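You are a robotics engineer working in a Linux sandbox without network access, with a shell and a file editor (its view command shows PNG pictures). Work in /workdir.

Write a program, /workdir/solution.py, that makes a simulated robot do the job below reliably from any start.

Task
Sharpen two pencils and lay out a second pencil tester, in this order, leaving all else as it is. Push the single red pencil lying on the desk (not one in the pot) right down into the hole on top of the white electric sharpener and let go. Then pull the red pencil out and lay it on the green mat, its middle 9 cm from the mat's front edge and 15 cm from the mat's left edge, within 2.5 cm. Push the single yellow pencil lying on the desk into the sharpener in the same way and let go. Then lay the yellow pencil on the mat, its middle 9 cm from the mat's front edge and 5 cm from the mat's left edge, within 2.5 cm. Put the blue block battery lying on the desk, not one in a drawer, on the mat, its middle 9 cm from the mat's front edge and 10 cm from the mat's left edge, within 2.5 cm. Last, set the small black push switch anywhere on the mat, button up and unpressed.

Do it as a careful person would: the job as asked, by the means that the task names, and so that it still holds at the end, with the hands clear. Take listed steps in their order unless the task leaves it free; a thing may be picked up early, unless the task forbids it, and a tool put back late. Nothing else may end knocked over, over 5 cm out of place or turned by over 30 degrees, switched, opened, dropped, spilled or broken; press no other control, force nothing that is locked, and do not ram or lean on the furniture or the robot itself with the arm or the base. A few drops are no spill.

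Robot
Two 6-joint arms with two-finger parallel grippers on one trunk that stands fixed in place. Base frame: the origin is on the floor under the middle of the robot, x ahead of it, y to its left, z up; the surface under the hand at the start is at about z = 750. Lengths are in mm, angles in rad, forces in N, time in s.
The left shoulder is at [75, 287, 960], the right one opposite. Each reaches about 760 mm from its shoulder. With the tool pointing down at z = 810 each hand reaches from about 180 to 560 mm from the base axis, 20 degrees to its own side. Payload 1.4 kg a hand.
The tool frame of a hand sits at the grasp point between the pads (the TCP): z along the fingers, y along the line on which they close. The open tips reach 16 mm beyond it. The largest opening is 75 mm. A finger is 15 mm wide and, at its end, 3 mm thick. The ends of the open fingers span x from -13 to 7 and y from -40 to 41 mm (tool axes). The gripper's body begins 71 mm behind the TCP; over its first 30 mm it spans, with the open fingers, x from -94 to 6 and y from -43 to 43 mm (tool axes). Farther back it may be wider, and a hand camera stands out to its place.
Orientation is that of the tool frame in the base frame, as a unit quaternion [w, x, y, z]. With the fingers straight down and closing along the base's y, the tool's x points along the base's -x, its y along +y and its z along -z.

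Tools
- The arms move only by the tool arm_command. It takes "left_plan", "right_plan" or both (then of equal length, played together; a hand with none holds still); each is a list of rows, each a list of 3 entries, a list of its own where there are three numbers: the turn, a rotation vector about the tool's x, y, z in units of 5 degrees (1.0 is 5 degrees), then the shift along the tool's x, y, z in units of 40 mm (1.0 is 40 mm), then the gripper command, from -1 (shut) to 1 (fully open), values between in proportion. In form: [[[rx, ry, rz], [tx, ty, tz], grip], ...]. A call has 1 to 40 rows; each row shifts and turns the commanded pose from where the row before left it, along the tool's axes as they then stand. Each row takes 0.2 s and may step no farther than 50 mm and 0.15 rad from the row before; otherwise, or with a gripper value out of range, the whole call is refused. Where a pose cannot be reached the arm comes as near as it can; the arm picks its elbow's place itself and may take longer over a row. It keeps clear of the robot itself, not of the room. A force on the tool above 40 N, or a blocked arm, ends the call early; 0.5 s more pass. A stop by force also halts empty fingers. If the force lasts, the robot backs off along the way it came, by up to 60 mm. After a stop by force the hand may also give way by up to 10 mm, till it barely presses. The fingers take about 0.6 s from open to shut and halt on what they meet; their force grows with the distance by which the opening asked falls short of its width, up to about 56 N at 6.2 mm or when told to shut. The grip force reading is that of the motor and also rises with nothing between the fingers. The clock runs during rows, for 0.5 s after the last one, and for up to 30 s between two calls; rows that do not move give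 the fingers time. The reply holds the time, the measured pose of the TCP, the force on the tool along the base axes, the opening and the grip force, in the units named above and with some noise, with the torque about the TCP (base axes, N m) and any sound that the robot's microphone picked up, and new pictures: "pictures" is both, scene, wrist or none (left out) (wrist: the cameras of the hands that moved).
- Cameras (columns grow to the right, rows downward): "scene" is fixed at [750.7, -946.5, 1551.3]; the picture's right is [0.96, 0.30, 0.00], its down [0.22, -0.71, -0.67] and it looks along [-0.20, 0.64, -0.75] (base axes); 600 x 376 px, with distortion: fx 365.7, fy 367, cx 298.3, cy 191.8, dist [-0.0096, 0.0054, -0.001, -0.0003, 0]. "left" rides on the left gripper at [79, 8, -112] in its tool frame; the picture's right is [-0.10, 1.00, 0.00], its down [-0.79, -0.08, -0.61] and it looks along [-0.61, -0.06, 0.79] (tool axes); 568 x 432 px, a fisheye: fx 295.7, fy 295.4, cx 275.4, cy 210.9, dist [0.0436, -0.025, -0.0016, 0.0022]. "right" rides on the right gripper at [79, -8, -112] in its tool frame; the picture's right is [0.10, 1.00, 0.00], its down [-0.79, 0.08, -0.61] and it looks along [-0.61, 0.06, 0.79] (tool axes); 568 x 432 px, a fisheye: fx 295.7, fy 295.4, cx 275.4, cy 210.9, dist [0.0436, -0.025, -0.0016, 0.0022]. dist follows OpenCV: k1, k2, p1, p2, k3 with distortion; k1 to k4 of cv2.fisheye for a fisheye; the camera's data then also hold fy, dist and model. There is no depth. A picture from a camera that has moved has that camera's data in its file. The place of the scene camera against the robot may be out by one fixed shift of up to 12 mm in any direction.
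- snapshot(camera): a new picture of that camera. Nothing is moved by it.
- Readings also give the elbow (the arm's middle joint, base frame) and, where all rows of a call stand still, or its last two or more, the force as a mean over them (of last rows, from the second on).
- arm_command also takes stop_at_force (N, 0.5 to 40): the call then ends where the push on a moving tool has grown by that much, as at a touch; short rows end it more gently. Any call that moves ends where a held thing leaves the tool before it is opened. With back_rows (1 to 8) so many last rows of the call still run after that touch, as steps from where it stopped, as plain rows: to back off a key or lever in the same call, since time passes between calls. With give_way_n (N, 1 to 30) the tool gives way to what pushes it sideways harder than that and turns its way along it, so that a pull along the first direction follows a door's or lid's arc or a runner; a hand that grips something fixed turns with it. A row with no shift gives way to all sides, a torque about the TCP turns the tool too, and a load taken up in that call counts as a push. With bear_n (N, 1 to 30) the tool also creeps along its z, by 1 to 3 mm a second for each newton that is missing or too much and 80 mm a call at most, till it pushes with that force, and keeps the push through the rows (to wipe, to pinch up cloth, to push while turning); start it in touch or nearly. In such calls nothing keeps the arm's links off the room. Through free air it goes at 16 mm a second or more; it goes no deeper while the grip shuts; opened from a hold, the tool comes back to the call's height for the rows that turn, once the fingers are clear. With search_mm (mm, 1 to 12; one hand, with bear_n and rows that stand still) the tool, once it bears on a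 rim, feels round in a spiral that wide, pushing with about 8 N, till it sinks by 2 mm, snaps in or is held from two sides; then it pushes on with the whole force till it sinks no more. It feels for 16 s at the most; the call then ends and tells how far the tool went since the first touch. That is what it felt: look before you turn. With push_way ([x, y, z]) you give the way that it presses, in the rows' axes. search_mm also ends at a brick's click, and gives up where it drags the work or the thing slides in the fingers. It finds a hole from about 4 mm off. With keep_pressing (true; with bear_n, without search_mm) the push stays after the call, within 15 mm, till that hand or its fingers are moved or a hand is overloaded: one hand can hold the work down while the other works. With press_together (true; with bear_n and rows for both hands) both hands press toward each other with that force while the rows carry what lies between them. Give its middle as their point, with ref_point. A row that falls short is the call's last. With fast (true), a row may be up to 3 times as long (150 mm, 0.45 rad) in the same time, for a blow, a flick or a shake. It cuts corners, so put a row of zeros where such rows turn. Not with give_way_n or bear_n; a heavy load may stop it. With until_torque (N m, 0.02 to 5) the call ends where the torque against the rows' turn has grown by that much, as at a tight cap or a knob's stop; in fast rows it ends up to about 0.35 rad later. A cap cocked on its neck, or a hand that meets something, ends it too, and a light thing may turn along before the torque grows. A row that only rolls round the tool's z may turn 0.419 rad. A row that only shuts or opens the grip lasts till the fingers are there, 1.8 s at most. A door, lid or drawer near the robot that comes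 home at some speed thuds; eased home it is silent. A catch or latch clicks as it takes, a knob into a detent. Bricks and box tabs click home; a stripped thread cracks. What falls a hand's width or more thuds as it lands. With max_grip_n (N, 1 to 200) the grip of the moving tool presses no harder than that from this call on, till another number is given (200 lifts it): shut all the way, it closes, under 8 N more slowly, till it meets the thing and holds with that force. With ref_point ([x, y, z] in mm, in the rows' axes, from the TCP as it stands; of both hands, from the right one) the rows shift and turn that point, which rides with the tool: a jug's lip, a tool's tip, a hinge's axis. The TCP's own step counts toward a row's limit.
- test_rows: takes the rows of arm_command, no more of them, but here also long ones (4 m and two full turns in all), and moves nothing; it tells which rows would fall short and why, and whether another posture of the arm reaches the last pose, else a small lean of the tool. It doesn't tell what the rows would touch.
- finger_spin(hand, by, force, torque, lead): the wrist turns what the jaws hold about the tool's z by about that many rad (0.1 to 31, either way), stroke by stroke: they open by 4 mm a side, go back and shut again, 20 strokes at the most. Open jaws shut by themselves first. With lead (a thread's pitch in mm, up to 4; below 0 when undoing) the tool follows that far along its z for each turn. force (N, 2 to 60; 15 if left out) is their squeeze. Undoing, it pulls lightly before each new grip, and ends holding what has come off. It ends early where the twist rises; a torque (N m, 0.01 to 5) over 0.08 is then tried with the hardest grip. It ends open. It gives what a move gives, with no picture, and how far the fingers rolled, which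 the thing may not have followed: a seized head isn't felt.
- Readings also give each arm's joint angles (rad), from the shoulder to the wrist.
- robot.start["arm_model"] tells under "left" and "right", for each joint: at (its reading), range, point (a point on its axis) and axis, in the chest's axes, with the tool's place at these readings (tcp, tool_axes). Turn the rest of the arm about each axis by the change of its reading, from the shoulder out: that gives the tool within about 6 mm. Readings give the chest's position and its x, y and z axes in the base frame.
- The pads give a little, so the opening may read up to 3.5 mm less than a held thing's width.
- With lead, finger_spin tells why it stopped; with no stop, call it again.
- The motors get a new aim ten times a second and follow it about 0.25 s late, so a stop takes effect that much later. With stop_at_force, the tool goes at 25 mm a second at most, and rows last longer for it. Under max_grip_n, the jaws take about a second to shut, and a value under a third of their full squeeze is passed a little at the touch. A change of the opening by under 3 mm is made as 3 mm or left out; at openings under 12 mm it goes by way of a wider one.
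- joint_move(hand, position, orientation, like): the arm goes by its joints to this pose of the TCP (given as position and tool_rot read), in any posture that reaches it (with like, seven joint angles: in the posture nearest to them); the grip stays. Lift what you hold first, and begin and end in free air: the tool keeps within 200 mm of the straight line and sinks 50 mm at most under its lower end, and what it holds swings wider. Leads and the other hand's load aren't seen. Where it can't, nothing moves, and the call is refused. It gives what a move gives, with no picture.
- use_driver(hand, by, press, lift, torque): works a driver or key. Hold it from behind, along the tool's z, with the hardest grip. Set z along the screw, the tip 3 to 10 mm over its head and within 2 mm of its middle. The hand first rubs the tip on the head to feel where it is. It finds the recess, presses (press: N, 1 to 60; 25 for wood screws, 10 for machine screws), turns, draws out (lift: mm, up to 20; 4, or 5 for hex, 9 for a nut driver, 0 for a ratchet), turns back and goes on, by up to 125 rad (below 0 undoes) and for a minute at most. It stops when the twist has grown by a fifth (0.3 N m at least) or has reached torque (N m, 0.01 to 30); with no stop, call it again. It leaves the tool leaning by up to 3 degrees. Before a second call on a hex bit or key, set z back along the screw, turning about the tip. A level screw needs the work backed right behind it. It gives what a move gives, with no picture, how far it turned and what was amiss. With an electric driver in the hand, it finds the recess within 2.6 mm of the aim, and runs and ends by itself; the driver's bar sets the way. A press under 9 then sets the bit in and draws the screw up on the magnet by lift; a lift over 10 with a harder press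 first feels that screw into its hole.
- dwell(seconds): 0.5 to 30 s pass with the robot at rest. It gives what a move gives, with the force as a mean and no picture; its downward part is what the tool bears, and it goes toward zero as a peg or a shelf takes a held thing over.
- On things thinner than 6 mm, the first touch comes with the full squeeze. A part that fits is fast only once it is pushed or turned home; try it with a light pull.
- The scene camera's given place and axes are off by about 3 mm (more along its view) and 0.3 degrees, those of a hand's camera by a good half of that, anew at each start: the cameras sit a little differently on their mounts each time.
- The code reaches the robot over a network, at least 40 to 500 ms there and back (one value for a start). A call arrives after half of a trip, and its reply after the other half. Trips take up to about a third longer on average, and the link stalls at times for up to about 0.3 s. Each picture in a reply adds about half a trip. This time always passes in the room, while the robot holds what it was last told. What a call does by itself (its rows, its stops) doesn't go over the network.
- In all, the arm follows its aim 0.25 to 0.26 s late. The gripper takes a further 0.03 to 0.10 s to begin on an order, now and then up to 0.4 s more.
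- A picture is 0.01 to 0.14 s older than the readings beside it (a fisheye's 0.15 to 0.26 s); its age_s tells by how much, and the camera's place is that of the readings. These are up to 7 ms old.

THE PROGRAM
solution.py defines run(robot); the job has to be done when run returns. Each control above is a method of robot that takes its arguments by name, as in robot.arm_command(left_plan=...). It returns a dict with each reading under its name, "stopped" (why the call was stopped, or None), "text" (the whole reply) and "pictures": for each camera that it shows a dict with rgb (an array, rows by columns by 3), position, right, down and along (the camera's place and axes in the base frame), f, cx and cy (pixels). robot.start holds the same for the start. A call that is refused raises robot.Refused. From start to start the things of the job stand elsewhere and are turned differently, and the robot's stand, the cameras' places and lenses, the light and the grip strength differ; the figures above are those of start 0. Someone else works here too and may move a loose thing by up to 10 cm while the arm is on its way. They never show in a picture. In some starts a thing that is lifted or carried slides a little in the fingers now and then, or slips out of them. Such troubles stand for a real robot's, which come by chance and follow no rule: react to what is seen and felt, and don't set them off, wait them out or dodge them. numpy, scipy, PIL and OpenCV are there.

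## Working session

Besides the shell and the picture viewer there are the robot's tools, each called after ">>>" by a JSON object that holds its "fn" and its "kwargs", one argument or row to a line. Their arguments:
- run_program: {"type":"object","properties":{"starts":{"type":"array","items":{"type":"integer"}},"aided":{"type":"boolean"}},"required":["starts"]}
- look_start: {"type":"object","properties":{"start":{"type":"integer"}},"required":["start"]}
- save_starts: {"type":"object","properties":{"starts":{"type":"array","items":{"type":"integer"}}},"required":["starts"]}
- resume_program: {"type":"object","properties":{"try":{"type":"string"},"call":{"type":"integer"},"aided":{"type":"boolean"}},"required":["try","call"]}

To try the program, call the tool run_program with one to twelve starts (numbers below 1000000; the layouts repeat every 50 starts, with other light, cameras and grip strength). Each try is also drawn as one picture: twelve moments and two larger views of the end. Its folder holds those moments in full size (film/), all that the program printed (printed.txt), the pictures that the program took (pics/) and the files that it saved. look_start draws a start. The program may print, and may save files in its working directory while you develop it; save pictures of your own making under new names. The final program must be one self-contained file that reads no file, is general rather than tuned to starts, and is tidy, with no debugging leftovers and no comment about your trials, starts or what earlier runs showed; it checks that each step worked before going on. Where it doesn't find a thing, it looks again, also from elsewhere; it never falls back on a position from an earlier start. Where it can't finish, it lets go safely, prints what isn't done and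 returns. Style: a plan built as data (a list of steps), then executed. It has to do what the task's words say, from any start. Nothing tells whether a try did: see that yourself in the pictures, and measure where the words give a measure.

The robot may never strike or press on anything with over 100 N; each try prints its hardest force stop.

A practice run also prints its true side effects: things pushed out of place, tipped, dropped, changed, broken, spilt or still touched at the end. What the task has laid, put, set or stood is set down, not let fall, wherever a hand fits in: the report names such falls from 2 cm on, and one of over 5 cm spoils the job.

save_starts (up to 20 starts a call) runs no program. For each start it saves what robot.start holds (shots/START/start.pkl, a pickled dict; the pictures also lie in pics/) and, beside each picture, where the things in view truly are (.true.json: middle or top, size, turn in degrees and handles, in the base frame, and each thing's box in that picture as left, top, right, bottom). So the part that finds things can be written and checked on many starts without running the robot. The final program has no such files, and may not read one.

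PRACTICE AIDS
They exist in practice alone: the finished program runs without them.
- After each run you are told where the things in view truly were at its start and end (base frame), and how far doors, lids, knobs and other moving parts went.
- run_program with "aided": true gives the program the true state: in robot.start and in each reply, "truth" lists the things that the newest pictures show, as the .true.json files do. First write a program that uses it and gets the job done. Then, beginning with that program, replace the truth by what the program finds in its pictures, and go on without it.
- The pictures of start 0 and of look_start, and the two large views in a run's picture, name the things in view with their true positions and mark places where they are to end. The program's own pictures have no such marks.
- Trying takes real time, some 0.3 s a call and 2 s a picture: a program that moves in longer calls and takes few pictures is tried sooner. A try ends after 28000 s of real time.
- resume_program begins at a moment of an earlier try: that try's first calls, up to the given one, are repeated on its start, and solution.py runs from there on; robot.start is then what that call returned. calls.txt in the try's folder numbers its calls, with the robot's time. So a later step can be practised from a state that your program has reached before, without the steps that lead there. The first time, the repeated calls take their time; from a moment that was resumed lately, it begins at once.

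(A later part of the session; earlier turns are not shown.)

```bash
cd /workdir && cat src/a_base.py src/d_arm.py src/f_grip.py
```

```text
"""Sharpen the red and the yellow pencil, then lay them, the battery and the push switch on the mat.

The mat's outline and grid show where the hands' cameras truly are, which corrects the arms' readings.
Each step of PLAN checks its result in pictures and is tried again from what it finds.
Lengths are in mm, angles in rad; a frame or pose is a 4 x 4 matrix in the base frame.
"""
import itertools
from typing import NamedTuple

import cv2
import numpy as np
from scipy import ndimage
from scipy.optimize import least_squares
from scipy.spatial.transform import Rotation

DESK_Z, MAT_Z = 750.0, 753.0
MAT_DEPTH, MAT_WIDTH, MAT_GRID, MAT_BORDER = 450.0, 600.0, 50.0, 10.0
HOLE_Z, HOLE_DEPTH, SHARPENER_RADIUS = 847.0, 37.0, 58.0
CONE = 15.0  # the bare end of a pencil
WOOD_TINT = np.array([0.18, 0.0, -0.32])
UP = np.array([0.0, 0.0, 1.0])


class Trouble(Exception):
    """A step did not work out."""


# ---------------------------------------------------------------- geometry

def unit(v):
    return v / (np.linalg.norm(v, axis=-1, keepdims=True) + 1e-12)


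def turn(vector):
    return cv2.Rodrigues(np.asarray(vector, float))[0]


def turn_of(matrix):
    return Rotation.from_matrix(matrix).as_rotvec()


def level(angle):
    """The level unit vector with this bearing."""
    return np.array([np.cos(angle), np.sin(angle), 0.0])


def bearing(v):
    return np.arctan2(v[1], v[0])


def wrap(angle):
    return (angle + np.pi) % (2 * np.pi) - np.pi


def pose(rotation, position):
    frame = np.eye(4)
    frame[:3, :3], frame[:3, 3] = rotation, position
    return frame


def apply(frame, points):
    return np.asarray(points, float) @ frame[:3, :3].T + frame[:3, 3]


def undo(frame, points):
    return (np.asarray(points, float) - frame[:3, 3]) @ frame[:3, :3]


def shifted(frame, by):
    return pose(frame[:3, :3], frame[:3, 3] + by)


def raised(frame, by):
    return shifted(frame, by * UP)


def turned(frame, vector):
    """A frame turned about its own axes."""
    return frame @ pose(turn(vector), 0)


def pose_with(rotation, tool_point, place):
    """The tool pose of this rotation that brings a point of the tool to a place."""
    return pose(rotation, place - rotation @ tool_point)


def frame_along(axis, toward, origin):
    """A frame with its x along an axis and its z as nearly as possible toward a direction."""
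    x = unit(axis)
    z = unit(toward - (toward @ x) * x)
    return pose(np.c_[x, np.cross(z, x), z], origin)


def between(a, b, part):
    return pose(a[:3, :3] @ turn(part * turn_of(a[:3, :3].T @ b[:3, :3])),
                a[:3, 3] + part * (b[:3, 3] - a[:3, 3]))


def difference(a, b):
    """Shift and turn from pose a to pose b, in base axes."""
    return b[:3, 3] - a[:3, 3], turn_of(b[:3, :3] @ a[:3, :3].T)


def box_distance(points, low, high):
    out = np.maximum(np.subtract(low, points), np.subtract(points, high))
    return np.linalg.norm(np.maximum(out, 0), axis=-1) + np.minimum(out.max(-1), 0)


# ---------------------------------------------------------------- the arms

FINGERTIP = np.array([0.0, 0.0, 16.0])
FULL_OPENING = 75.0
DOWN = turn([0, np.pi, 0])
FRICTION_LAG = np.radians([0.22, 0.45, 0.35, 0.3, 0.3, 0.15])
JOINT_STEP = 0.06  # the most that a row may turn the shoulder or the elbow without making the arm swing

# How far the real arm may differ from its readings: joint zeros, base shift and turn,
# tool shift and turn, link lengths, and the sag of the three pitch joints.
ERROR_SPREAD = np.r_[[0.06] * 6, [14.0, 14.0, 7.0], [0.015] * 3, [1.2] * 3, [0.004] * 3, [1.5] * 3, [0.01] * 3]


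class Arm:
    """One arm: its kinematics, what pictures have taught about its errors, and its moves."""

    def __init__(self, robot, side, readings):
        self.robot, self.side, self.readings = robot, side, readings
        model, real = robot.start["arm_model"][side], [0, 1, 3, 4, 5, 6]
        chest = np.array(robot.start["chest position"])
        points, q = np.array(model["point"])[real] + chest, np.array(model["at"])[real]
        self.range, self.sign = np.array(model["range"])[real], model["axis"][0][2]
        self.base = np.r_[points[0, :2], points[1, 2]]
        heading = turn(UP * self.sign * q[0])
        flat = (points - self.base) @ heading
        hand = np.array([np.sin(q[1:4].sum()), 0, np.cos(q[1:4].sum())])
        upper, fore = flat[2] - flat[1], flat[3] - flat[2]
        self.shoulder, self.bend = flat[1, 0], q[1] + q[2] - np.arctan2(fore[0], fore[2])
        self.links = np.array([np.linalg.norm(upper), np.linalg.norm(fore), (flat[4] - flat[3]) @ hand])
        wrist = self.base + heading @ (flat[3] + self.links[2] * hand)
        self.tool = np.array(model["tool_axes"]) @ (model["tcp"] + chest - wrist)

        self.home = self.inverse(pose(DOWN, [250, np.sign(self.base[1]) * 340, 1010]))
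        self.mount = np.linalg.inv(self.read_pose()) @ View(robot.start["pictures"][side]).pose
        self.errors, self.offset, self.sightings = np.zeros(len(ERROR_SPREAD)), np.zeros(3), []
        self.aim, self.opening, self.load = self.joints(), self.width(), ()

    # -- readings

    def read_pose(self):
        w, x, y, z = self.readings[self.side + "_tool_rot"]
        return pose(Rotation.from_quat([x, y, z, w]).as_matrix(), self.readings[self.side + "_position"])

    def joints(self):
        q = self.inverse(self.read_pose())
        read = np.array(self.readings[self.side + "_joint angles"])[[0, 1, 3, 4, 5, 6]]
        return read if q is None or abs(q - read).max() > 0.01 else q

    def width(self):
        return self.readings[self.side + "_gripper_width"]

    # -- kinematics

    def chain(self, q, stretch=0.0):
        """Shoulder, elbow, wrist pitch and wrist centre, and the tool's pose."""
        pitch = np.array([q[1], q[1] + q[2] - self.bend, q[1] + q[2] + q[3]])
        out = level(self.sign * q[0])
        links = (self.links + stretch)[:, None] * (np.outer(np.sin(pitch), out) + np.outer(np.cos(pitch), UP))
        points = self.base + np.cumsum([self.shoulder * out, *links], axis=0)
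        rotation = (turn(UP * self.sign * q[0]) @ turn([0, pitch[2], 0])
                    @ turn([self.sign * (q[4] - np.pi / 2), 0, 0]) @ turn(UP * self.sign * q[5]))
        return points, pose(rotation, points[3] + rotation @ self.tool)

    def inverse(self, tool):
        wrist = apply(tool, -self.tool) - self.base
        heading = bearing(wrist)
        m = turn(-UP * heading) @ tool[:3, :3]
        pitch = np.arctan2(m[0, 2], m[2, 2])
        upper, fore, hand = self.links
        out = np.hypot(*wrist[:2]) - self.shoulder - hand * np.sin(pitch)
        up = wrist[2] - hand * np.cos(pitch)
        cosine = (out ** 2 + up ** 2 - upper ** 2 - fore ** 2) / (2 * upper * fore)
        if abs(cosine) > 1:
            return None
        elbow = np.arccos(cosine)
        lift = np.arctan2(out, up) - np.arctan2(fore * np.sin(elbow), upper + fore * cosine)
        return np.array([self.sign * heading, lift, elbow + self.bend, wrap(pitch - lift - elbow - self.bend),
                         np.pi / 2 - self.sign * np.arcsin(np.clip(m[1, 2], -1, 1)),
                         self.sign * np.arctan2(m[1, 0], m[1, 1])])

    def slack(self, q):
        """The angle left to the nearest joint limit or to a straight elbow."""
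        if q is None:
            return -1.0
        return min((q - self.range[:, 0]).min(), (self.range[:, 1] - q).min(), q[2] - self.bend - 0.25)

    def true_pose(self, q=None, errors=None):
        q, e = self.joints() if q is None else q, self.errors if errors is None else errors
        reach = np.sin([q[1], q[1] + q[2] - self.bend, q[1] + q[2] + q[3]])
        load = np.array([[0.5, 0.35, 0.15], [0, 0.7, 0.3], [0, 0, 1]]) @ reach
        tool = self.chain(q + e[:6] + np.r_[0, e[21:] * load, 0, 0], e[18:21])[1]
        base = pose_with(turn(e[9:12]), self.base, self.base + e[6:9])
        return base @ tool @ pose(turn(e[15:18]), e[12:15])

    def rough_joints(self, tool):
        q = self.inverse(shifted(tool, -self.errors[6:9]))
        return None if q is None else q - self.errors[:6]

    def joints_for(self, tool):
        """The joint readings at which the tool truly has this pose, or None."""
        q = self.rough_joints(tool)
        q = self.joints() if q is None else q
        for _ in range(5):
            shift, twist = difference(self.true_pose(q), tool)
            if np.linalg.norm(shift) + 300 * np.linalg.norm(twist) < 0.15:
                break
            nominal = self.chain(q)[1]
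            q = self.inverse(pose(turn(twist) @ nominal[:3, :3], nominal[:3, 3] + shift))
            if q is None:
                return None
        return q

    def learn(self, camera, doubt):
        """Fit the arm's errors to all camera poses that the mat has given, unless this one belies a near one."""
        now = self.joints()
        surprise = np.linalg.norm(difference(self.true_pose() @ self.mount, camera)[0])
        if surprise > 8 and any(abs(old[0] - now).max() < 0.4 for old in self.sightings[3:]):
            return
        self.sightings = [old for old in self.sightings if abs(old[0] - now).max() > 0.12][-20:]
        self.sightings.append((now, camera, np.hypot(doubt, np.repeat([0.7, 0.002], 3))))

        def misfit(errors):
            gaps = [np.concatenate(difference(self.true_pose(q, errors) @ self.mount, seen)) / sigma
                    for q, seen, sigma in self.sightings]
            return np.r_[np.ravel(gaps), errors / ERROR_SPREAD]

        self.errors = least_squares(misfit, self.errors, x_scale=ERROR_SPREAD, loss="soft_l1", f_scale=2.0,
                                    max_nfev=8).x
        self.offset = np.mean([difference(self.chain(q)[1], self.true_pose(q))[0] for q, _, _ in self.sightings], 0)

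    # -- moves

    def play(self, aims, step=30.0, rest=1):
        """Send the aim through these joint vectors."""
        poses = [self.chain(self.aim)[1]]
        for a, b in zip([self.aim, *aims], aims):
            for count in range(int(abs(b - a)[:3].max() / JOINT_STEP) + 1, 200):
                part = [self.chain(q)[1] for q in np.linspace(a, b, count + 1)]
                gaps = [difference(*pair) for pair in zip(part, part[1:])]
                if all(np.linalg.norm(s) <= step and np.linalg.norm(t) <= 0.12 for s, t in gaps):
                    break
            poses += part[1:]
        poses += poses[-1:] * rest
        grip = float(np.clip(2 * self.opening / FULL_OPENING - 1, -1, 1))
        rows = [[(turn_of(a[:3, :3].T @ b[:3, :3]) / np.radians(5)).tolist(),
                 (undo(a, b[:3, 3]) / 40).tolist(), grip] for a, b in zip(poses, poses[1:])]
        for first in range(0, len(rows), 40):
            reply = self.robot.arm_command(**{self.side + "_plan": rows[first:first + 40]})
            self.readings.update(reply)
            [print("      heard", l) for l in reply["text"].split("\n") if not l.startswith(("stops so", "left_", "right_", "chest", "time", "truth")) and "allow a turn" not in l]  # DEV
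            if reply["stopped"] or "out of reach" in reply["text"]:
                self.retake_aim()
                raise Trouble(f"the {self.side} arm was stopped: {reply['stopped'] or 'out of reach'}")
        self.aim = np.array(aims[-1]) if aims else self.aim

    def retake_aim(self):
        """After a stop the commanded pose is unknown: set it to the pose that the arm is in."""
        self.aim = self.joints()
        try:
            self.readings.update(self.robot.joint_move(
                hand=self.side, position=list(self.readings[self.side + "_position"]),
                orientation=list(self.readings[self.side + "_tool_rot"]),
                like=list(self.readings[self.side + "_joint angles"])))
            print("retaken", np.degrees(self.joints() - self.aim).round(2))  # DEV
        except self.robot.Refused as refusal:
            print("The aim was not set anew:", refusal)

    def set_opening(self, opening):
        self.opening = opening
        self.play([], rest=2)

    def relax(self):
        """Stop pressing on whatever the tool touches."""
        self.play([self.joints()], rest=0)

    def follow(self, path, step=30.0):
        """Move the joints along a path, leading each by what its friction holds back."""
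        now = self.joints()
        lead, aims = self.aim - now, []
        for a, b in zip([now, *path], path):
            way = np.sign(b - a)
            ahead = way * np.clip(way * lead, FRICTION_LAG, 4 * FRICTION_LAG)
            lead = np.where(abs(b - a) > 0.0012, ahead, 0.8 * lead)
            aims.append(np.clip(b + lead, self.range[:, 0] + 0.01, self.range[:, 1] - 0.01))
        self.play(aims, step)

    def sweep(self, way):
        """Follow a way through free air; ending far from the aim shows that the commanded pose has drifted."""
        self.follow(way)
        print("      off", self.side, np.linalg.norm(difference(self.read_pose(), self.chain(self.aim)[1])[0]).round(1))  # DEV
        if np.linalg.norm(difference(self.read_pose(), self.chain(self.aim)[1])[0]) > 10:
            self.retake_aim()
            self.follow(way[-1:])

    def glide(self, goal, step=20.0):
        """Move the tool in a straight line."""
        start = self.true_pose()
        shift, twist = difference(start, goal)
        count = int(max(np.linalg.norm(shift) / step, np.linalg.norm(twist) / 0.1)) + 1
        path = [self.joints_for(between(start, goal, (k + 1) / count)) for k in range(count)]
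        if any(self.slack(q) < 0 for q in path):
            raise Trouble("a pose is out of reach")
        self.follow(path, step + 10)

    def settle(self, goal, point=FINGERTIP, within=(1.0, 1.0, 1.5), tries=6):
        """Correct the pose until a point of the tool is as near to its place as asked, axis by axis."""
        for _ in range(tries):
            now = self.true_pose()
            miss = apply(goal, point) - apply(now, point)
            if np.all(abs(miss) < within) and np.linalg.norm(difference(now, goal)[1]) < 0.02:
                return
            self.glide(goal)
        print("      unsettled", miss.round(1))  # DEV
        if abs(miss).max() > 6:
            self.retake_aim()
            raise Trouble(f"the {self.side} hand does not get to its place")

    def press_down(self, goal, overshoots=(3, 6, 9)):
        """Go gently down to a pose and on until the tool sinks no more; gives its height over the pose."""
        height = np.inf
        for beyond in overshoots:
            self.glide(raised(goal, -beyond), step=5)
            before, height = height, self.true_pose()[2, 3] - goal[2, 3]
            print("      press", beyond, difference(goal, self.true_pose())[0].round(1), self.readings[self.side + "_wrist_force"])  # DEV
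            if before - height < 1.2:
                break
        self.relax()
        return height


# ---------------------------------------------------------------- choosing a grip

LIFT, BACK_OFF, PLAY = 75.0, 35.0, 14.0
AWAY_FROM_BEAM = np.array([75.0, 0.0, 0.0])
# How far from its point a pencil may be held, and what that costs.
PENCIL_HOLDS = [(80, 0.0), (68, 0.25), (95, 0.3), (112, 0.65), (45, 8.0), (128, 8.0), (24, 9.0)]


class Grip(NamedTuple):
    """An arm's hold on a thing (the tool's pose in the thing's frame), and the frame that it is taken from."""
    thing: Thing
    arm: Arm
    hold: np.ndarray
    source: np.ndarray


def upright(place):
    return place[2, 0] < -0.7


def backed(tool, by):
    return shifted(tool, -by * tool[:3, 2])


def resting(tool, opening, ground):
    """The tool's pose, raised as far as the corners of its fingertips need to stay above the ground."""
    corners = [FINGERTIP + [x, y * (opening / 2 + 3), 0] for x in (-6, 6) for y in (-1, 1)]
    return raised(tool, max(0, ground - apply(tool, corners)[:, 2].min()))


def straightened(place):
    """The frame of a pencil in the sharpener, set upright about the middle of its barrel in the bore."""
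    pivot = np.array([(HOLE_Z - (HOLE_DEPTH - CONE) / 2 - place[2, 3]) / place[2, 0], 0, 0])
    return pose_with(frame_along(-UP, place[:3, 2], 0)[:3, :3], pivot, apply(place, pivot))


def postures(place, hold):
    """The tool's pose at a place, and the poses by which it comes and goes."""
    tool = place @ hold
    if upright(place):
        straight = straightened(place) @ hold
        return [tool, raised(straight, LIFT), backed(tool, BACK_OFF), raised(straight, LIFT / 2)]
    return [backed(tool, part * LIFT) for part in (0, 1, 1 / 3, 2 / 3)]


def holds(thing, depth):
    """Ways to hold a thing across its width with the fingertips so far past its middle, and their costs."""
    alongs = [(cost, thing.length / 2 - far) for far, cost in PENCIL_HOLDS] if thing.pencil else [(0.0, 0.0)]
    for (cost, along), flip, tilt in itertools.product(alongs, (0, np.pi), np.radians(np.arange(-32, 33, 8))):
        rotation = turn([0, -tilt, 0]) @ turn(UP * flip) @ DOWN
        # Tilted fingers reach a low thing only with their trailing corners, so they go a little farther.
        yield cost + 2 * abs(tilt), pose_with(rotation, FINGERTIP, np.array([along + 4.5 * tilt, 0, -depth]))


def leaning(frame, cost, steps):
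    """A lying thing's frame, and the same rolled by up to so many small steps, with their costs."""
    return [(cost + 0.85 * abs(k), turned(frame, [0.12 * k, 0, 0])) for k in range(-steps, steps + 1)]


def loosely(thing, frame):
    """Frames near enough to a lying thing's own for the closing fingers to set it right."""
    return [place for k in range(-2, 3)
            for place in leaning(turned(frame, UP * k * 8 / thing.length), 1.5 * abs(k), 2)]


def all_round(frame):
    """A pencil's frame in every roll about its axis."""
    return [(0.0, turned(frame, [roll, 0, 0])) for roll in np.radians(np.arange(0, 360, 10))]


def crowding(room, thing, place, hold):
    """The cost of a thing and the open fingers round it coming near the other things that lie about."""
    half = (thing.width + PLAY) / 2
    fingers = [[x, way * (half + thick), z] for way in (1, -1) for x in (-8, 0, 8)
               for thick, z in ((0, 16), (3, 16), (5, 8), (8, -2))]
    points = np.vstack([apply(place @ hold, fingers), apply(place, np.linspace(-thing.tip, thing.tip, 20))])
    gap = np.inf
    for other, frame in room.places.items():
        if other not in (thing, HOLE):
            corner = np.array([other.length, other.width, other.height]) / 2
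            gap = min(gap, box_distance(undo(frame, points), -corner, corner).min())
    return 0.8 * max(0, 4 - gap)


def ill_luck(room, arm, tool):
    """The cost of a pose near those that have led to trouble before."""
    gaps = [difference(tool, old) for other, old in room.troubled if other is arm]
    count = sum(np.linalg.norm(shift) < 20 and np.linalg.norm(twist) < 0.13 for shift, twist in gaps)
    return 0.8 * count if count < 3 else np.inf


def within_reach(arm, hold, places):
    """The places that an arm can reach with this hold, the easiest first."""
    found = []
    for cost, place in places:
        if arm.slack(arm.rough_joints(place @ hold)) > SAFE_SLACK:
            slack = min(arm.slack(arm.rough_joints(tool)) for tool in postures(place, hold)[:3])
            if slack > SAFE_SLACK:
                across = upright(place) * max(0, 0.6 + np.sign(arm.base[1]) * (place @ hold)[1, 2])
                found.append((cost + 4 * max(0, 0.5 - slack) + 2 * across, place))
    return sorted(found, key=lambda entry: entry[0])


def best_place(room, thing, arm, hold, places):
    """Of places within reach, the cost and frame of the best one at which the hand has room."""
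    best = np.inf, None
    for cost, place in places:
        if cost >= best[0]:
            break
        cost += crowding(room, thing, place, hold) + ill_luck(room, arm, place @ hold)
        joints = [arm.joints_for(tool) for tool in postures(place, hold)] if cost < best[0] else [None]
        if min(map(arm.slack, joints)) > SAFE_SLACK / 2:
            gap = min(room.clearances(arm, q, thing.width + PLAY).min() for q in joints)
            cost += 0.15 * max(0, 18 - gap)
            if gap > 3 and cost < best[0]:
                best = cost, place
    return best


def choose_grip(room, thing, source, targets):
    """The easiest grip that takes a thing from where it is to one of the targets, or None."""
    sources, depth = (all_round(source), 9.0) if upright(source) else (loosely(thing, source), thing.height / 2)
    options = []
    for arm, (cost, hold) in itertools.product(room.arms, holds(thing, depth)):
        starts = within_reach(arm, hold, sources)
        ends = starts and within_reach(arm, hold, targets)
        if ends:
            options.append((cost + starts[0][0] + ends[0][0], cost, arm, hold, starts, ends))
    least, grip = np.inf, None
    for bound, cost, arm, hold, starts, ends in sorted(options, key=lambda entry: entry[0]):
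        if bound >= least:
            break
        start_cost, start = best_place(room, thing, arm, hold, starts)
        cost += start_cost + best_place(room, thing, arm, hold, ends)[0]
        if cost < least:
            least, grip = cost, Grip(thing, arm, hold, start)
    if grip: print("    grip", thing.name, grip.arm.side, "cost", round(least, 2), "z", grip.hold[:3, 2].round(2), "x", grip.hold[0, 0].round(1), "along", apply(grip.hold, FINGERTIP)[0].round(), np.degrees(grip.arm.joints_for(grip.source @ grip.hold)).round())  # DEV
    return grip


def choose_pinch(room, middle, opening):
    """The arm and the pose, leaning away from the beam, that best bring the open fingers round a point."""
    best = np.inf, None, None
    for arm, tilt, past in itertools.product(room.arms, np.radians([12, 22, 30]), (6, 3)):
        tips = [middle[0] - past, middle[1], DESK_Z]
        tool = resting(pose_with(turn([0, tilt, 0]) @ DOWN, FINGERTIP, tips), opening, DESK_Z)
        joints = [arm.joints_for(way) for way in (tool, backed(tool, LIFT), shifted(tool, AWAY_FROM_BEAM))]
        if min(map(arm.slack, joints)) > SAFE_SLACK:
            gap = min(room.clearances(arm, q, opening, floor=DESK_Z - 25).min() for q in joints)
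            cost = 0.15 * max(0, 10 - gap) - 0.2 * past + tilt + 0.001 * np.linalg.norm(arm.base - middle)
            cost += ill_luck(room, arm, tool)
            if gap > -2 and cost < best[0]:
                best = cost, arm, tool
                print("    pinch", arm.side, np.degrees(tilt).round(), past, round(gap, 1), np.degrees(joints[0]).round())  # DEV
    return best[1:]


def rake_places(thing, point):
    """Frames of a pencil that lies aslant beside a point under the beam, one end reaching past it."""
    places = []
    for way, flip in itertools.product((1, -1), (0, np.pi)):
        inward, outward = way * 3 * np.pi / 4, way * np.pi / 4
        x, y, _ = point - 24 * level(outward) + (35 - thing.length / 2) * level(inward)
        places += leaning(pose(turn(UP * (inward + flip)), [x, y, DESK_Z + thing.height / 2]), 0.0, 2)
    return places
```

```bash
cd /workdir && sed -n 1,360p src/g_job.py
```

```text
# ---------------------------------------------------------------- looking about

SMALL = (BATTERY, SWITCH)
LOOSE = (RED, YELLOW, *SMALL)
# Where the cameras are pointed in a search, and the part of the desk that is searched, in the mat's frame.
SEARCH = [(-100, -50), (-200, -100), (40, 130), (90, -130), (-100, -260), (-130, 170), (-260, 60), (-260, -260),
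          (170, 60), (120, -340), (0, 300), (-100, -450)]
SEARCH_AREA = ([-340, -600, -200], [230, 420, 200])


class Lookout:
    """Moves the hands' cameras about and keeps track of where things are."""

    def __init__(self, robot):
        self.robot, self.readings = robot, dict(robot.start)
        self.arms = [Arm(robot, side, self.readings) for side in ("left", "right")]
        self.room, self.last_seen, self.sureness, self.glimpses = None, {}, {}, []

    def travel(self, arm, q):
        """Go to a posture through free air, if need be by way of the arm's home."""
        if arm.slack(q) <= 0:
            raise Trouble("a pose is out of reach")
        way = self.room.way(arm, q)
        if way is None and (detour := self.room.way(arm, arm.home)):
            arm.sweep(detour)
            way = self.room.way(arm, q)
        if way is None:
            raise Trouble(f"the {arm.side} arm has no free way")
        arm.sweep(way)

    def park(self, arm):
        if abs(arm.home - arm.joints()).max() > 0.1:
            if self.room.way(arm, arm.home) is None:
                self.travel(self.room.other(arm), self.room.other(arm).home)
            self.travel(arm, arm.home)

    def nearest_free_arm(self, point):
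        """The nearer of the arms that hold nothing; the other one is parked."""
        arm = min((a for a in self.arms if not len(a.load)), key=lambda a: np.linalg.norm(a.base - point))
        self.park(self.room.other(arm))
        return arm

    def look(self, arm, picture=None):
        """A picture of the hand's camera; the mat in it keeps the arm's errors known."""
        view = View(picture or self.robot.snapshot(camera=arm.side)["pictures"][arm.side])
        view.pose = arm.true_pose() @ arm.mount
        fit = fit_to_mat(view, self.room.mat, rough=len(arm.sightings) < 2)
        print("      look", len(LOG), arm.side, round(self.readings["time"]), *((difference(view.pose, fit[0])[0].round(1), np.degrees(difference(view.pose, fit[0])[1]).round(1), fit[1][:3].round(1)) if fit else ["no fit"]))  # DEV
        if fit:
            arm.learn(*fit)
            view.pose = arm.true_pose() @ arm.mount
        log(self, arm, view, fit)  # DEV
        return view

    def views_of(self, arm, target, distance, elevation, avoid=()):
        """Pictures of a point, each from a new side."""
        sides, arm.opening = list(avoid), FULL_OPENING
        for side, q in self.room.viewpoints(arm, target, distance, elevation):
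            way = all(abs(np.sin(side - used)) > 0.6 for used in sides) and self.room.way(arm, q)
            if way:
                sides.append(side)
                arm.sweep(way)
                yield self.look(arm)

    def survey(self):
        """Find the mat, learn both arms' errors from pictures of it, and find the sharpener."""
        if self.room is None:
            self.find_the_mat()
        corner = self.room.mat[:3, 3]
        for arm in sorted(self.arms, key=lambda a: -np.linalg.norm(a.base - corner)):
            self.park(self.room.other(arm))
            spots = apply(self.room.mat, [[0, -40, 0], [40, -10, 0]] + self.room.dice.normal(size=3) * [15, 15, 0])
            for view in itertools.chain(*(self.views_of(arm, spot, 270, 62) for spot in spots)):
                if len(arm.sightings) >= 2:
                    self.notice_missing(view, corner)
                if len(arm.sightings) >= 4:
                    break
        if min(len(arm.sightings) for arm in self.arms) < 3:
            raise Trouble("the hands' cameras saw too little of the mat")
        self.find(HOLE)

    def find_the_mat(self):
        at_start = self.readings["time"] == self.robot.start["time"]
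        pictures = self.robot.start["pictures"] if at_start else self.robot.snapshot(camera="scene")["pictures"]
        mat = find_mat(View(pictures["scene"]))
        if mat is None:
            for arm in self.arms:
                arm.follow([arm.home])
            raise Trouble("the mat is not in view")
        self.room = Room(mat, self.arms)
        for arm in self.arms:
            self.look(arm, pictures.get(arm.side))

    def notice(self, view, thing, near, reach, share=1.0, twice=False):
        """Look for a thing round a point in a picture and note where it lies; True if it is there.

        That takes this share of its usual score and, if so asked, a second view that agrees.
        """
        def search(point, within):
            ground = DESK_Z if thing is HOLE else self.room.ground(point)
            return locate(view, thing, pose(self.room.mat[:3, :3], [*point[:2], ground + thing.level]), within)

        score, frame = search(near, reach)
        if score > thing.enough / 2 and self.room.ground(frame[:3, 3]) != self.room.ground(near):
            score, frame = search(frame[:3, 3], 6)
        print("      notice", thing.name, round(score, 2), undo(self.room.mat, frame[:3, 3]).round(1), round(np.degrees(bearing(frame[:3, 0]))), round(cone_evidence(view, thing, frame), 2) if thing.pencil else "")  # DEV
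        inside = -box_distance(undo(self.room.mat, frame[:3, 3]), *SEARCH_AREA)
        if score < share * thing.enough or inside < (SHARPENER_RADIUS if thing is HOLE else 0):
            return False
        if (twice or thing is HOLE) and not self.seen_from_elsewhere(thing, view.pose[:3, 3], frame[:3, 3]):
            return False
        old = self.room.places.get(thing)
        still = old is not None and np.linalg.norm(old[:3, 3] - frame[:3, 3]) < 25
        forward = self.sureness.get(thing, 1.0) * (old[:3, 0] @ frame[:3, 0]) if still else 0.0
        if thing.pencil:
            forward += cone_evidence(view, thing, frame)
            if abs(forward) < 0.1:
                return False
            self.sureness[thing] = abs(forward)
        frame = turned(frame, UP * np.pi * (forward < 0))
        frame = shifted(frame, thing.pencil * CONE / 2 * frame[:3, 0])
        self.room.places[thing] = raised(frame, thing.height / 2 - thing.level)
        if thing is HOLE:
            self.room.hole = frame[:3, 3]
        if thing is self.room.standing:
            self.room.standing = None
        self.last_seen[thing] = frame[:3, 3]
        return True

    def seen_from_elsewhere(self, thing, eye, at):
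        """Whether another view put the thing at the same point, as it does not for a lookalike at another height."""
        self.glimpses.append((eye, at))
        self.last_seen[thing] = at
        return any(np.linalg.norm(at - point) < 10 and np.linalg.norm(eye - place) > 80
                   for place, point in self.glimpses)

    def notice_missing(self, view, near):
        for thing in (*LOOSE, HOLE):
            if thing not in self.room.places:
                self.notice(view, thing, near, 230)

    def find(self, thing):
        """A thing's frame; if that is not known, look from one place after another."""
        if thing not in self.room.places and thing is self.room.standing:
            self.notice_standing(thing, self.watch_hole(self.nearest_free_arm(self.find(HOLE)[:3, 3])))
        spots = [apply(self.room.mat, [x, y, 0]) for x, y in SEARCH]
        if thing in self.last_seen:
            spots = [self.last_seen[thing], *sorted(spots, key=lambda s: np.linalg.norm(s - self.last_seen[thing]))]
        for spot in spots:
            if thing in self.room.places:
                break
            spot = np.r_[spot[:2], DESK_Z + thing.level]
            views = itertools.islice(self.views_of(self.nearest_free_arm(spot), spot, 240, 65), 2)
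            if not any(self.notice(view, thing, spot, 230) for view in views):
                if thing in SMALL and spot[0] < self.room.beam_front() + 125:
                    self.search_along_beam(thing, spot[1])
        if thing not in self.room.places:
            raise Trouble(f"the {thing.name} is nowhere to be seen")
        return self.room.places[thing]

    def search_along_beam(self, thing, y):
        """The robot's beam and the desk's edge cut into a thing's look, so a poorer one will do there."""
        spot = np.array([self.room.beam_front(), y, DESK_Z + thing.level])
        for view in itertools.islice(self.views_of(self.nearest_free_arm(spot), spot, 220, 45), 3):
            if any(self.notice(view, thing, spot + [0, along, 0], 32, 0.72, twice=True)
                   for along in (0, -55, 55, -110, 110)):
                return

    def lose(self, thing, why):
        """Forget where a thing is, so that it is looked for again."""
        self.room.places.pop(thing, None)
        raise Trouble(f"the {thing.name} {why}")

    # -- at the sharpener

    def ring_in(self, view):
        score, frame = locate(view, HOLE, pose(np.eye(3), self.room.hole), 14)
        print("      ring", round(score, 2), undo(self.room.mat, frame[:3, 3]).round(1))  # DEV
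        return frame[:3, 3] if score > 0.7 * HOLE.enough else None

    def by_the_hole(self, view):
        """The view, its camera shifted so that it sees the hole just where that is taken to be."""
        ring = self.ring_in(view)
        if ring is not None:
            view.pose = shifted(view.pose, self.room.hole - ring)
        return view

    def watch_hole(self, arm, avoid=()):
        """Pictures of the sharpener from up to two sides, which also give the hole's place anew."""
        views = list(itertools.islice(self.views_of(arm, self.room.hole + 30 * UP, 200, 36, avoid), 2))
        if not views:
            raise Trouble(f"the {arm.side} hand gets no view of the sharpener")
        rings = [ring for ring in map(self.ring_in, views) if ring is not None]
        if not rings:
            self.lose(HOLE, "is not where it was")
        self.room.hole = np.mean(rings, axis=0)
        return [self.by_the_hole(view) for view in views]

    def in_hole(self, thing):
        """The frame of a pencil that stands right down in the sharpener."""
        return frame_along(-UP, level(0), self.room.hole + (thing.length / 2 - HOLE_DEPTH) * UP)

    def standing_in(self, views, thing, expected):
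        """The frame of a pencil in the sharpener, or None; near the bottom, the hole's depth gives its height."""
        seen = triangulate(views, thing.blunt_half(), expected, min(2, len(views)))
        print("      standing", None if seen is None else ((apply(seen, thing.tip) - self.room.hole).round(1), seen[:3, 0].round(2), undo(seen, self.room.hole).round(1)))  # DEV
        if seen is None or np.linalg.norm(undo(seen, self.room.hole)[1:]) > 9:
            return None
        over = apply(seen, thing.tip)[2] - (HOLE_Z - HOLE_DEPTH)
        return shifted(seen, over * seen[:3, 0]) if over < 10 else seen

    def notice_standing(self, thing, views):
        """Note how a pencil stands in the sharpener, if it does."""
        seen = self.standing_in(views, thing, self.in_hole(thing))
        if seen is not None:
            self.room.places[thing] = seen

    def free_spots(self, near):
        """Points of the mat, in its frame, round which a picture shows nothing but mat; the nearest first."""
        middle = apply(self.room.mat, [60, -170, 0])
        xs, ys = np.arange(0.0, 200), np.arange(-400.0, 0)
        grid = ground_grid(self.room.mat, xs, ys)
        for view in self.views_of(self.nearest_free_arm(middle), middle, 240, 70):
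            bare = cv2.morphologyEx(np.uint8(shades(view, grid, 1.0)["bare"] > 0.5), cv2.MORPH_CLOSE, np.ones((4, 4)))
            room = ndimage.distance_transform_edt(np.pad(bare, 1))[1:-1, 1:-1]
            spots = [(xs[i], ys[j]) for i, j in 20 * np.argwhere(room[::20, ::20] > 34)]
            if len(spots) > 3:
                return sorted(spots, key=lambda spot: np.linalg.norm(apply(self.room.mat, [*spot, 0]) - near))
        raise Trouble("no free spot shows on the mat")


# ---------------------------------------------------------------- handling things

NEAR_ENOUGH = 14.0
DOWN_ON_MIDDLE = pose_with(DOWN, FINGERTIP, np.zeros(3))


class Job(Lookout):
    """The steps of the job; each of them goes on from whatever an earlier attempt has left."""

    def __init__(self, robot):
        super().__init__(robot)
        self.grip = self.spots = self.working_at = None
        self.layout, self.set_down, self.blocked, self.rakings = {}, set(), 0, 0

    def hand_to(self, arm, tool, waiting):
        """Bring a hand to the pose in which it waits before it goes on to work in the given one."""
        self.working_at = arm, tool
        print("      slack", round(arm.slack(arm.joints_for(tool)), 2), round(arm.slack(arm.joints_for(waiting)), 2), "upright" if tool[2, 2] > -0.6 else "")  # DEV
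        self.park(self.room.other(arm))
        self.travel(arm, arm.joints_for(waiting))

    def lying_at(self, thing, x, y, yaw):
        """The frame of a thing that lies at a point of the mat's frame."""
        frame = self.room.mat @ pose(turn(UP * yaw), [x, y, 0])
        return raised(frame, self.room.ground(frame[:3, 3]) - MAT_Z + thing.height / 2)

    def hole_places(self, thing):
        return all_round(self.in_hole(thing))

    def desk_places(self, thing):
        """Free frames in which a thing may be laid for a while."""
        places = [(abs(np.sin(yaw)) + 0.002 * abs(y + 60) + (x < 0), self.lying_at(thing, x, y, yaw))
                  for x, y in ((85, -50), (85, -100), *itertools.product((-95, -150), (-60, 30, -150)))
                  for yaw in np.radians(np.arange(0, 360, 30))]
        return [(cost, place) for cost, place in places if not crowding(self.room, thing, place, DOWN_ON_MIDDLE)]

    def place_for(self, grip, places):
        return best_place(self.room, grip.thing, grip.arm, grip.hold, within_reach(grip.arm, grip.hold, places))[1]

    # -- taking hold

    def pick_up(self, thing, targets):
        """Take a thing with a grip that serves for one of the targets."""
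        for _ in range(4):
            place = self.find(thing)
            grip = choose_grip(self.room, thing, place, targets)
            if self.hemmed_in(thing, grip):
                self.free_from_beam(thing)
            elif grip is None:
                self.bring_within_reach(thing, targets)
            elif self.take(grip):
                return
        raise Trouble(f"the {thing.name} could not be taken")

    def hemmed_in(self, thing, grip):
        """Whether the robot's beam keeps the hand from taking a small thing squarely and in full view."""
        middle = self.room.places[thing][:3, 3]
        if thing not in SMALL or middle[0] > self.room.beam_front() + 60:
            return False
        if grip is None:
            return True
        tool = grip.source @ grip.hold
        return abs(tool[2, 1]) > 0.2 or self.room.beam_gap(middle, (tool @ grip.arm.mount)[:3, 3]) < 8

    def free_from_beam(self, thing):
        """Get a thing away from the beam with the fingers, or else with the yellow pencil."""
        middle = self.room.places.pop(thing)[:3, 3]
        arm, tool = choose_pinch(self.room, middle, thing.length + PLAY)
        if arm:
            self.draw_out(thing, middle, arm, tool)
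            return
        self.rakings += 1
        if self.rakings > 3:
            raise Trouble(f"the {thing.name} is too far under the robot's beam")
        self.attempt(Job.rake_out, thing, middle, times=3)
        # The pencil and what comes after it are laid anew, so that the order is kept.
        order = list(self.layout)
        for laid in order[order.index(YELLOW):order.index(thing)]:
            self.set_down.discard(laid)
            self.attempt(Job.lay, laid, self.layout[laid])

    def draw_out(self, thing, middle, arm, tool):
        """Pinch a thing from both sides, whichever way it points, and slide it away from the beam."""
        arm.set_opening(thing.length + PLAY)
        self.hand_to(arm, tool, backed(tool, LIFT))
        self.look(arm)
        arm.glide(backed(tool, thing.height + 12), step=10)
        arm.settle(backed(tool, thing.height + 12), within=(1.5, 1.5, 3))
        if arm.press_down(tool, (3, 6)) > 8:
            raise Trouble(f"the {thing.name} is in the fingers' way")
        arm.set_opening(0)
        print("      pinch", arm.width())  # DEV
        if arm.width() > 3:
            arm.glide(shifted(arm.true_pose(), AWAY_FROM_BEAM), step=8)
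            self.last_seen[thing] = middle + AWAY_FROM_BEAM
        print("      slid", arm.width(), (apply(arm.true_pose(), FINGERTIP) - middle).round(1), self.readings[arm.side + "_wrist_force"])  # DEV
        arm.set_opening(thing.length + PLAY)
        arm.glide(backed(arm.true_pose(), LIFT), step=15)

    def rake_out(self, thing, middle):
        """Slide the yellow pencil in behind a thing under the beam and sweep it out."""
        places = rake_places(YELLOW, middle)
        if not self.grip:
            self.pick_up(YELLOW, places)
        arm, place = self.grip.arm, self.target_for_load(places)
        tool = resting(place @ self.grip.hold, YELLOW.width, DESK_Z)
        back = np.sign(place[0, 0]) * place[:3, 0]
        outward = back * [1, -1, 0]
        self.hand_to(arm, tool, backed(shifted(tool, 110 * back), LIFT))
        self.look(arm)
        for far in range(110, 49, -10):
            swept = shifted(tool, far * outward)
            drawn = shifted(swept, (145 - far) * back + 15 * UP)
            if all(arm.slack(arm.joints_for(way)) > 0.03 for way in (swept, drawn, backed(drawn, LIFT - 15))):
                break
        else:
            raise Trouble(f"the {thing.name} cannot be swept out this way")
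        arm.glide(shifted(tool, 110 * back + 10 * UP), step=15)
        arm.settle(raised(tool, 10), within=(2.5, 2.5, 4))
        arm.press_down(tool, (3, 6))
        arm.glide(shifted(arm.true_pose(), far * outward), step=8)
        self.last_seen[thing] = middle + (far - 15) * outward
        arm.glide(drawn, step=15)
        arm.glide(backed(drawn, LIFT - 15))

    def bring_within_reach(self, thing, targets):
        """Lay a thing down where a hand can take it on to one of the targets."""
        places = self.desk_places(thing)
        while grip := choose_grip(self.room, thing, self.room.places[thing], places):
```

```bash
cd /workdir && sed -n 360,700p src/g_job.py
```

```text
        while grip := choose_grip(self.room, thing, self.room.places[thing], places):
            place = self.place_for(grip, places)
            if choose_grip(self.room, thing, place, targets):
                if self.take(grip):
                    self.put_down([(0.0, place)])
                return
            places = [entry for entry in places if entry[1] is not place]
        self.lose(thing, "is out of both hands' reach")

    def take(self, grip):
        return self.pull_out(grip) if upright(grip.source) else self.take_lying(grip)

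    def take_lying(self, grip):
        """Go down to a thing, checking on the way that it is still there; False if it has moved."""
        thing, arm, hold, source = grip
        planned, crowded = self.room.places[thing], crowding(self.room, thing, source, hold)
        tool = source @ hold
        arm.set_opening(thing.width + PLAY)
        self.hand_to(arm, tool, backed(tool, LIFT))
        for height, reach in ((LIFT, 20), (thing.height + 9, 10)):
            if height < LIFT:
                arm.glide(backed(tool, height))
            view = self.look(arm)
            if not self.notice(view, thing, self.room.places[thing][:3, 3], reach, 0.8):
                if not self.notice(view, thing, planned[:3, 3], 130):
                    self.lose(thing, "is not where it was")
            if height == LIFT:
                for other in set(LOOSE) - {thing}:
                    self.notice(view, other, planned[:3, 3], 90)
            source = self.room.places[thing] @ np.linalg.inv(planned) @ grip.source
            shift, twist = difference(tool, source @ hold)
            tool = source @ hold
            if (np.linalg.norm(shift) + 50 * np.linalg.norm(twist) > 14
                    or crowding(self.room, thing, source, hold) > crowded + 2):
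                arm.glide(backed(grip.source @ hold, LIFT))
                return False
        arm.settle(backed(tool, height), within=(1.5, 1.5, 3))
        ground = self.room.ground(source[:3, 3])
        felt = arm.press_down(resting(tool, arm.opening, ground))
        if felt > 8:
            self.lose(thing, "is in the fingers' way")
        if abs(tool[2, 1]) > 0.1:
            arm.set_opening(thing.width + 4)
            arm.press_down(raised(resting(tool, arm.opening, ground), min(felt, 0)), (3,))
        self.shut(grip)
        arm.glide(backed(tool, LIFT), step=15)
        self.check_hold()
        return True

    def pull_out(self, grip):
        """Take the pencil that stands in the sharpener, set it upright so that it does not jam, and draw it out."""
        thing, arm, hold, source = grip
        arm.set_opening(thing.width + 2 * PLAY)
        self.hand_to(arm, source @ hold, backed(source @ hold, BACK_OFF))
        view = self.by_the_hole(self.look(arm))
        seen = self.standing_in([view], thing, source)
        if seen is None:
            self.lose(thing, "does not show in the sharpener")
        print("      own view", difference(source, seen)[0].round(1), np.degrees(difference(source, seen)[1]).round(1))  # DEV
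        # One picture gives no depth, but the pencil has to pass through the hole. The arm is as far off as its camera.
        seen = shifted(seen, undo(seen, self.room.hole)[2] * seen[:3, 2])
        seen = shifted(seen, difference(view.pose, arm.true_pose() @ arm.mount)[0])
        tool = seen @ hold
        if min(arm.slack(arm.joints_for(way)) for way in postures(seen, hold)) < 0.02:
            raise Trouble(f"the {thing.name} cannot be drawn out from this side")
        arm.settle(backed(tool, BACK_OFF), within=(2, 2, 3))
        arm.glide(tool, step=8)
        arm.settle(tool, within=(1.2, 1.2, 3))
        self.shut(grip)
        for height, step in ((6, 4), (HOLE_DEPTH + 4, 6), (LIFT - 4, 12)):
            arm.glide(raised(straightened(seen) @ hold, height), step)
        self.check_hold()
        self.room.standing = None
        return True

    def shut(self, grip):
        del self.room.places[grip.thing]
        self.set_down.discard(grip.thing)
        self.keep(grip)
        grip.arm.set_opening(0)
        print("      shut", grip.arm.width(), self.readings[grip.arm.side + "_finger_force"])  # DEV
        self.check_hold()

    def keep(self, grip):
        self.grip = grip
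        points = undo(grip.hold, np.linspace(-grip.thing.tip, grip.thing.tip, 7))
        grip.arm.load = np.c_[points, np.full(7, grip.thing.width / 2 + 2)]

    def load_frame(self):
        return self.grip.arm.true_pose() @ np.linalg.inv(self.grip.hold)

    def holding(self):
        thing, arm = self.grip[:2]
        return thing.width - 4.5 < arm.width() < thing.width + 5

    def check_hold(self):
        if not self.holding():
            raise Trouble(f"the {self.grip.thing.name} is not in the fingers")

    # -- letting go

    def target_for_load(self, targets):
        """The best of the targets for what the hand holds; if there is none, that is laid on the desk."""
        thing, place = self.grip.thing, self.place_for(self.grip, targets)
        if place is not None:
            return place
        place = self.place_for(self.grip, self.desk_places(thing))
        if place is not None:
            self.put_down([(0.0, place)])
        raise Trouble(f"the {thing.name} has to be taken anew")

    def release(self, play):
        """Open the fingers; only what they held until now counts as set down rather than dropped."""
        thing, arm = self.grip[:2]
        if self.holding():
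            self.set_down.add(thing)
        self.last_seen[thing] = self.load_frame()[:3, 3]
        self.grip, arm.load, self.blocked = None, (), 0
        arm.set_opening(max(arm.width(), thing.width) + play)

    def put_down(self, targets):
        """Lower the held thing until it rests, let go, and see where it lies."""
        thing, arm, hold, _ = self.grip
        place = self.target_for_load(targets)
        tool = resting(place @ hold, thing.width, self.room.ground(place[:3, 3]))
        self.hand_to(arm, tool, backed(tool, LIFT))
        self.look(arm)
        arm.glide(backed(tool, 14), step=15)
        arm.settle(backed(tool, 14), within=(2.5, 2.5, 4))
        self.check_hold()
        if arm.press_down(tool) > 11 + 4 * self.blocked:
            self.blocked += 1
            raise Trouble(f"something is in the way of the {thing.name}")
        self.release(PLAY)
        arm.glide(backed(tool, 20), step=10)
        arm.glide(backed(tool, LIFT))
        arm.set_opening(FULL_OPENING)
        self.room.places[thing] = frame_along(place[:3, 0], UP, place[:3, 3])
        if not self.notice(self.look(arm), thing, place[:3, 3], 40):
            del self.room.places[thing]

    def hold_over_hole(self):
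        """Bring the held pencil over the sharpener and measure it there; gives the frame that it has to reach."""
        self.find(HOLE)
        thing, arm, hold, _ = self.grip
        place = self.target_for_load(self.hole_places(thing))
        self.hand_to(arm, place @ hold, raised(place @ hold, LIFT))
        arm.settle(raised(place @ hold, LIFT), within=(4, 4, 4))
        own, old_hole = self.look(arm), self.room.hole
        views = self.watch_hole(self.room.other(arm), [bearing(own.pose[:3, 3] - old_hole)])
        self.check_hold()
        held = self.load_frame()
        seen = triangulate(views, thing, held)
        seen = triangulate([own, *views], thing, held) if seen is None else seen
        if seen is None:
            raise Trouble(f"the {thing.name} does not show over the sharpener")
        print("      in hand", difference(held, seen)[0].round(1), np.degrees(difference(held, seen)[1]).round(1))  # DEV
        self.keep(self.grip._replace(hold=np.linalg.inv(seen) @ arm.true_pose()))
        return shifted(place, self.room.hole - old_hole)

    def line_up(self, place):
        """Bring the point just over the hole under the other hand's camera; gives the tool's pose at the bottom."""
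        thing, arm, hold, _ = self.grip
        error = np.zeros(3)
        for _ in range(3):
            tool = shifted(place @ hold, -error * [1, 1, 0])
            arm.settle(raised(tool, HOLE_DEPTH + 9), undo(hold, thing.tip), within=(1, 1, 2.5), tries=8)
            held = self.load_frame()
            seen = triangulate([self.by_the_hole(self.look(self.room.other(arm)))], thing, held, sides=1)
            print("      near", (apply(held, thing.tip) - self.room.hole).round(1), None if seen is None else (apply(seen, thing.tip) - self.room.hole).round(1))  # DEV
            if seen is None:
                break
            error = apply(seen, thing.tip) - apply(held, thing.tip)
            if np.linalg.norm(error[:2]) > 4:
                break
            if np.linalg.norm((apply(seen, thing.tip) - self.room.hole)[:2]) < 2.2:
                return tool
        raise Trouble(f"the {thing.name} is not over the hole")

    def insert(self):
        """Push the held pencil down into the hole, let go, and see how it stands."""
        tool = self.line_up(self.hold_over_hole())
        thing, arm, hold, _ = self.grip
        tip = undo(hold, thing.tip)
        self.room.standing = thing
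        for depth in (4, 13):
            arm.glide(raised(tool, HOLE_DEPTH - depth), step=4)
            print("      in", depth, (apply(arm.true_pose(), tip) - self.room.hole).round(1), self.readings[arm.side + "_wrist_force"])  # DEV
        if apply(arm.true_pose(), tip)[2] > HOLE_Z - 7:
            raise Trouble(f"the {thing.name} has met the hole's rim")
        arm.glide(raised(tool, 10), step=5)
        arm.press_down(tool, (2, 7, 12, 17))
        self.release(2 * PLAY)
        self.back_away(arm)
        self.readings.update(self.robot.dwell(seconds=3))
        self.notice_standing(thing, [self.by_the_hole(self.look(either)) for either in self.arms])

    def back_away(self, arm):
        """Draw the open fingers back from a standing pencil, swinging round it where the wrist needs that."""
        tool, ends = arm.true_pose(), []
        for swing in np.linspace(-0.2, 0.2, 11):
            end = backed(pose_with(turn(UP * swing) @ tool[:3, :3], FINGERTIP, apply(tool, FINGERTIP)), BACK_OFF)
            q = arm.joints_for(end)
            if arm.slack(q) > 0:
                strain = 10 * max(0, SAFE_SLACK - arm.slack(q))
                ends.append((abs(q - arm.joints()).max() + 2 * abs(swing) + strain, end))
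        if not ends:
            raise Trouble(f"the {arm.side} hand cannot back away from the sharpener")
        arm.glide(min(ends, key=lambda entry: entry[0])[1], step=10)

    def recover(self):
        """After trouble: forget a load that is gone, and draw the hands out of tight places."""
        if self.working_at:
            self.room.troubled.append(self.working_at)
            self.working_at = None
        if self.grip and not self.holding():
            if upright(self.load_frame()):
                self.room.standing = self.grip.thing
            self.release(PLAY)
        for arm in self.arms:
            tool = arm.true_pose()
            lowest = min(apply(tool, [FINGERTIP, *(ball[:3] for ball in arm.load)]), key=lambda point: point[2])
            at_hole = self.room.hole is not None and np.linalg.norm((lowest - self.room.hole)[:2]) < 40
            rise = (HOLE_Z + 30 if at_hole else MAT_Z + 50) - lowest[2]
            if len(arm.load):
                if rise > 0:
                    arm.glide(raised(tool, rise), step=8)
            elif arm.opening < FULL_OPENING and at_hole:
                self.back_away(arm)
            elif arm.opening < FULL_OPENING and rise > 0:
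                arm.glide(backed(tool, rise), step=10)
        if self.grip:
            self.room.standing = None

    def finish(self):
        """Lay down what is still held and take both hands clear."""
        if self.grip:
            self.put_down(self.desk_places(self.grip.thing))
        for arm in self.arms:
            self.park(arm)

    # -- the steps

    def is_right_down(self, thing):
        place = self.find(thing)
        return upright(place) and apply(place, thing.tip)[2] < HOLE_Z - HOLE_DEPTH + 7

    def sharpen(self, thing):
        if not self.grip:
            self.find(HOLE)
            if thing in self.set_down and self.is_right_down(thing):
                return
            self.pick_up(thing, self.hole_places(thing))
        self.insert()
        if not self.is_right_down(thing):
            raise Trouble(f"the {thing.name} is not right down in the sharpener")

    def lies_at(self, thing, spot):
        x, y, _ = undo(self.room.mat, self.find(thing)[:3, 3])
        if spot is None:
            return box_distance(np.array([x, y]), [0, -MAT_WIDTH], [MAT_DEPTH, 0]) < -thing.length / 2 - 3
        return np.hypot(x - spot[0], y + spot[1]) < NEAR_ENOUGH

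    def mat_places(self, thing, spot):
        """Frames in which a thing may be laid, the neatest being the cheapest."""
        if spot is None:
            if not self.grip:
                self.spots = self.free_spots(self.find(thing)[:3, 3])[:24:3]
            points = [(0.1 * rank, x, y) for rank, (x, y) in enumerate(self.spots)]
        else:
            points = [(0.0, spot[0], -spot[1]), (2.0, spot[0] - 8, -spot[1])]
        yaws = np.radians([0, 12, -12, 22, -22] if thing.pencil else [0, 20, -20, 45, -45, 90])
        return [place for (cost, x, y), yaw, flip in itertools.product(points, yaws, (0, np.pi))
                for place in leaning(self.lying_at(thing, x, y, yaw + flip),
                                     cost + (6 if thing.pencil else 1) * abs(yaw), 2 + thing.pencil)]

    def lay(self, thing, spot):
        """Lay a thing so far from the mat's front and left edges, or with no spot anywhere on the mat."""
        self.layout[thing] = spot
        if thing in self.set_down and self.lies_at(thing, spot):
            return
        targets = self.mat_places(thing, spot)
        if not self.grip:
            self.pick_up(thing, targets)
        self.put_down(targets)
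        if not self.lies_at(thing, spot):
            raise Trouble(f"the {thing.name} does not lie where it should")

    def check_layout(self):
        """Look at everything that was laid once more, and put right what is not in its place."""
        if not self.grip:
            middle = np.mean([self.last_seen[thing] for thing in self.layout], axis=0)
            for view in itertools.islice(self.views_of(self.nearest_free_arm(middle), middle, 260, 70), 1):
                for thing in self.layout:
                    if not self.notice(view, thing, self.last_seen[thing], 25):
                        self.room.places.pop(thing, None)
        for thing in sorted(self.layout, key=lambda laid: not (self.grip and laid is self.grip.thing)):
            self.lay(thing, self.layout[thing])

    def attempt(self, action, *arguments, times=15):
        """Try a step until it works; False if it never does."""
        for _ in range(times):
            try:
                action(self, *arguments)
                return True
            except (Trouble, self.robot.Refused, np.linalg.LinAlgError) as trouble:
                print("Trouble:", trouble)
                print("      where", [f"{f.name}:{f.lineno}" for f in __import__("traceback").extract_tb(trouble.__traceback__)], [np.degrees(a.joints()).round().tolist() for a in self.arms])  # DEV
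                if self.room and action is not Job.recover:
                    self.attempt(Job.recover, times=2)
        return False


PLAN = [
    ("look over the desk", Job.survey),
    ("push the red pencil into the sharpener", Job.sharpen, RED),
    ("lay the red pencil on the mat", Job.lay, RED, (90, 150)),
    ("push the yellow pencil into the sharpener", Job.sharpen, YELLOW),
    ("lay the yellow pencil on the mat", Job.lay, YELLOW, (90, 50)),
    ("put the battery on the mat", Job.lay, BATTERY, (90, 100)),
    ("set the push switch on the mat", Job.lay, SWITCH, None),
    ("check the layout", Job.check_layout),
]


def run(robot):
    job = Job(robot)
    for number, (words, action, *arguments) in enumerate(PLAN):
        if not job.attempt(action, *arguments):
            print("Not done:", "; ".join(step[0] for step in PLAN[number:]))
            break
        print("Done:", words)
    if job.room and not job.attempt(Job.finish, times=3):
        print("Not done: take the hands clear")
```

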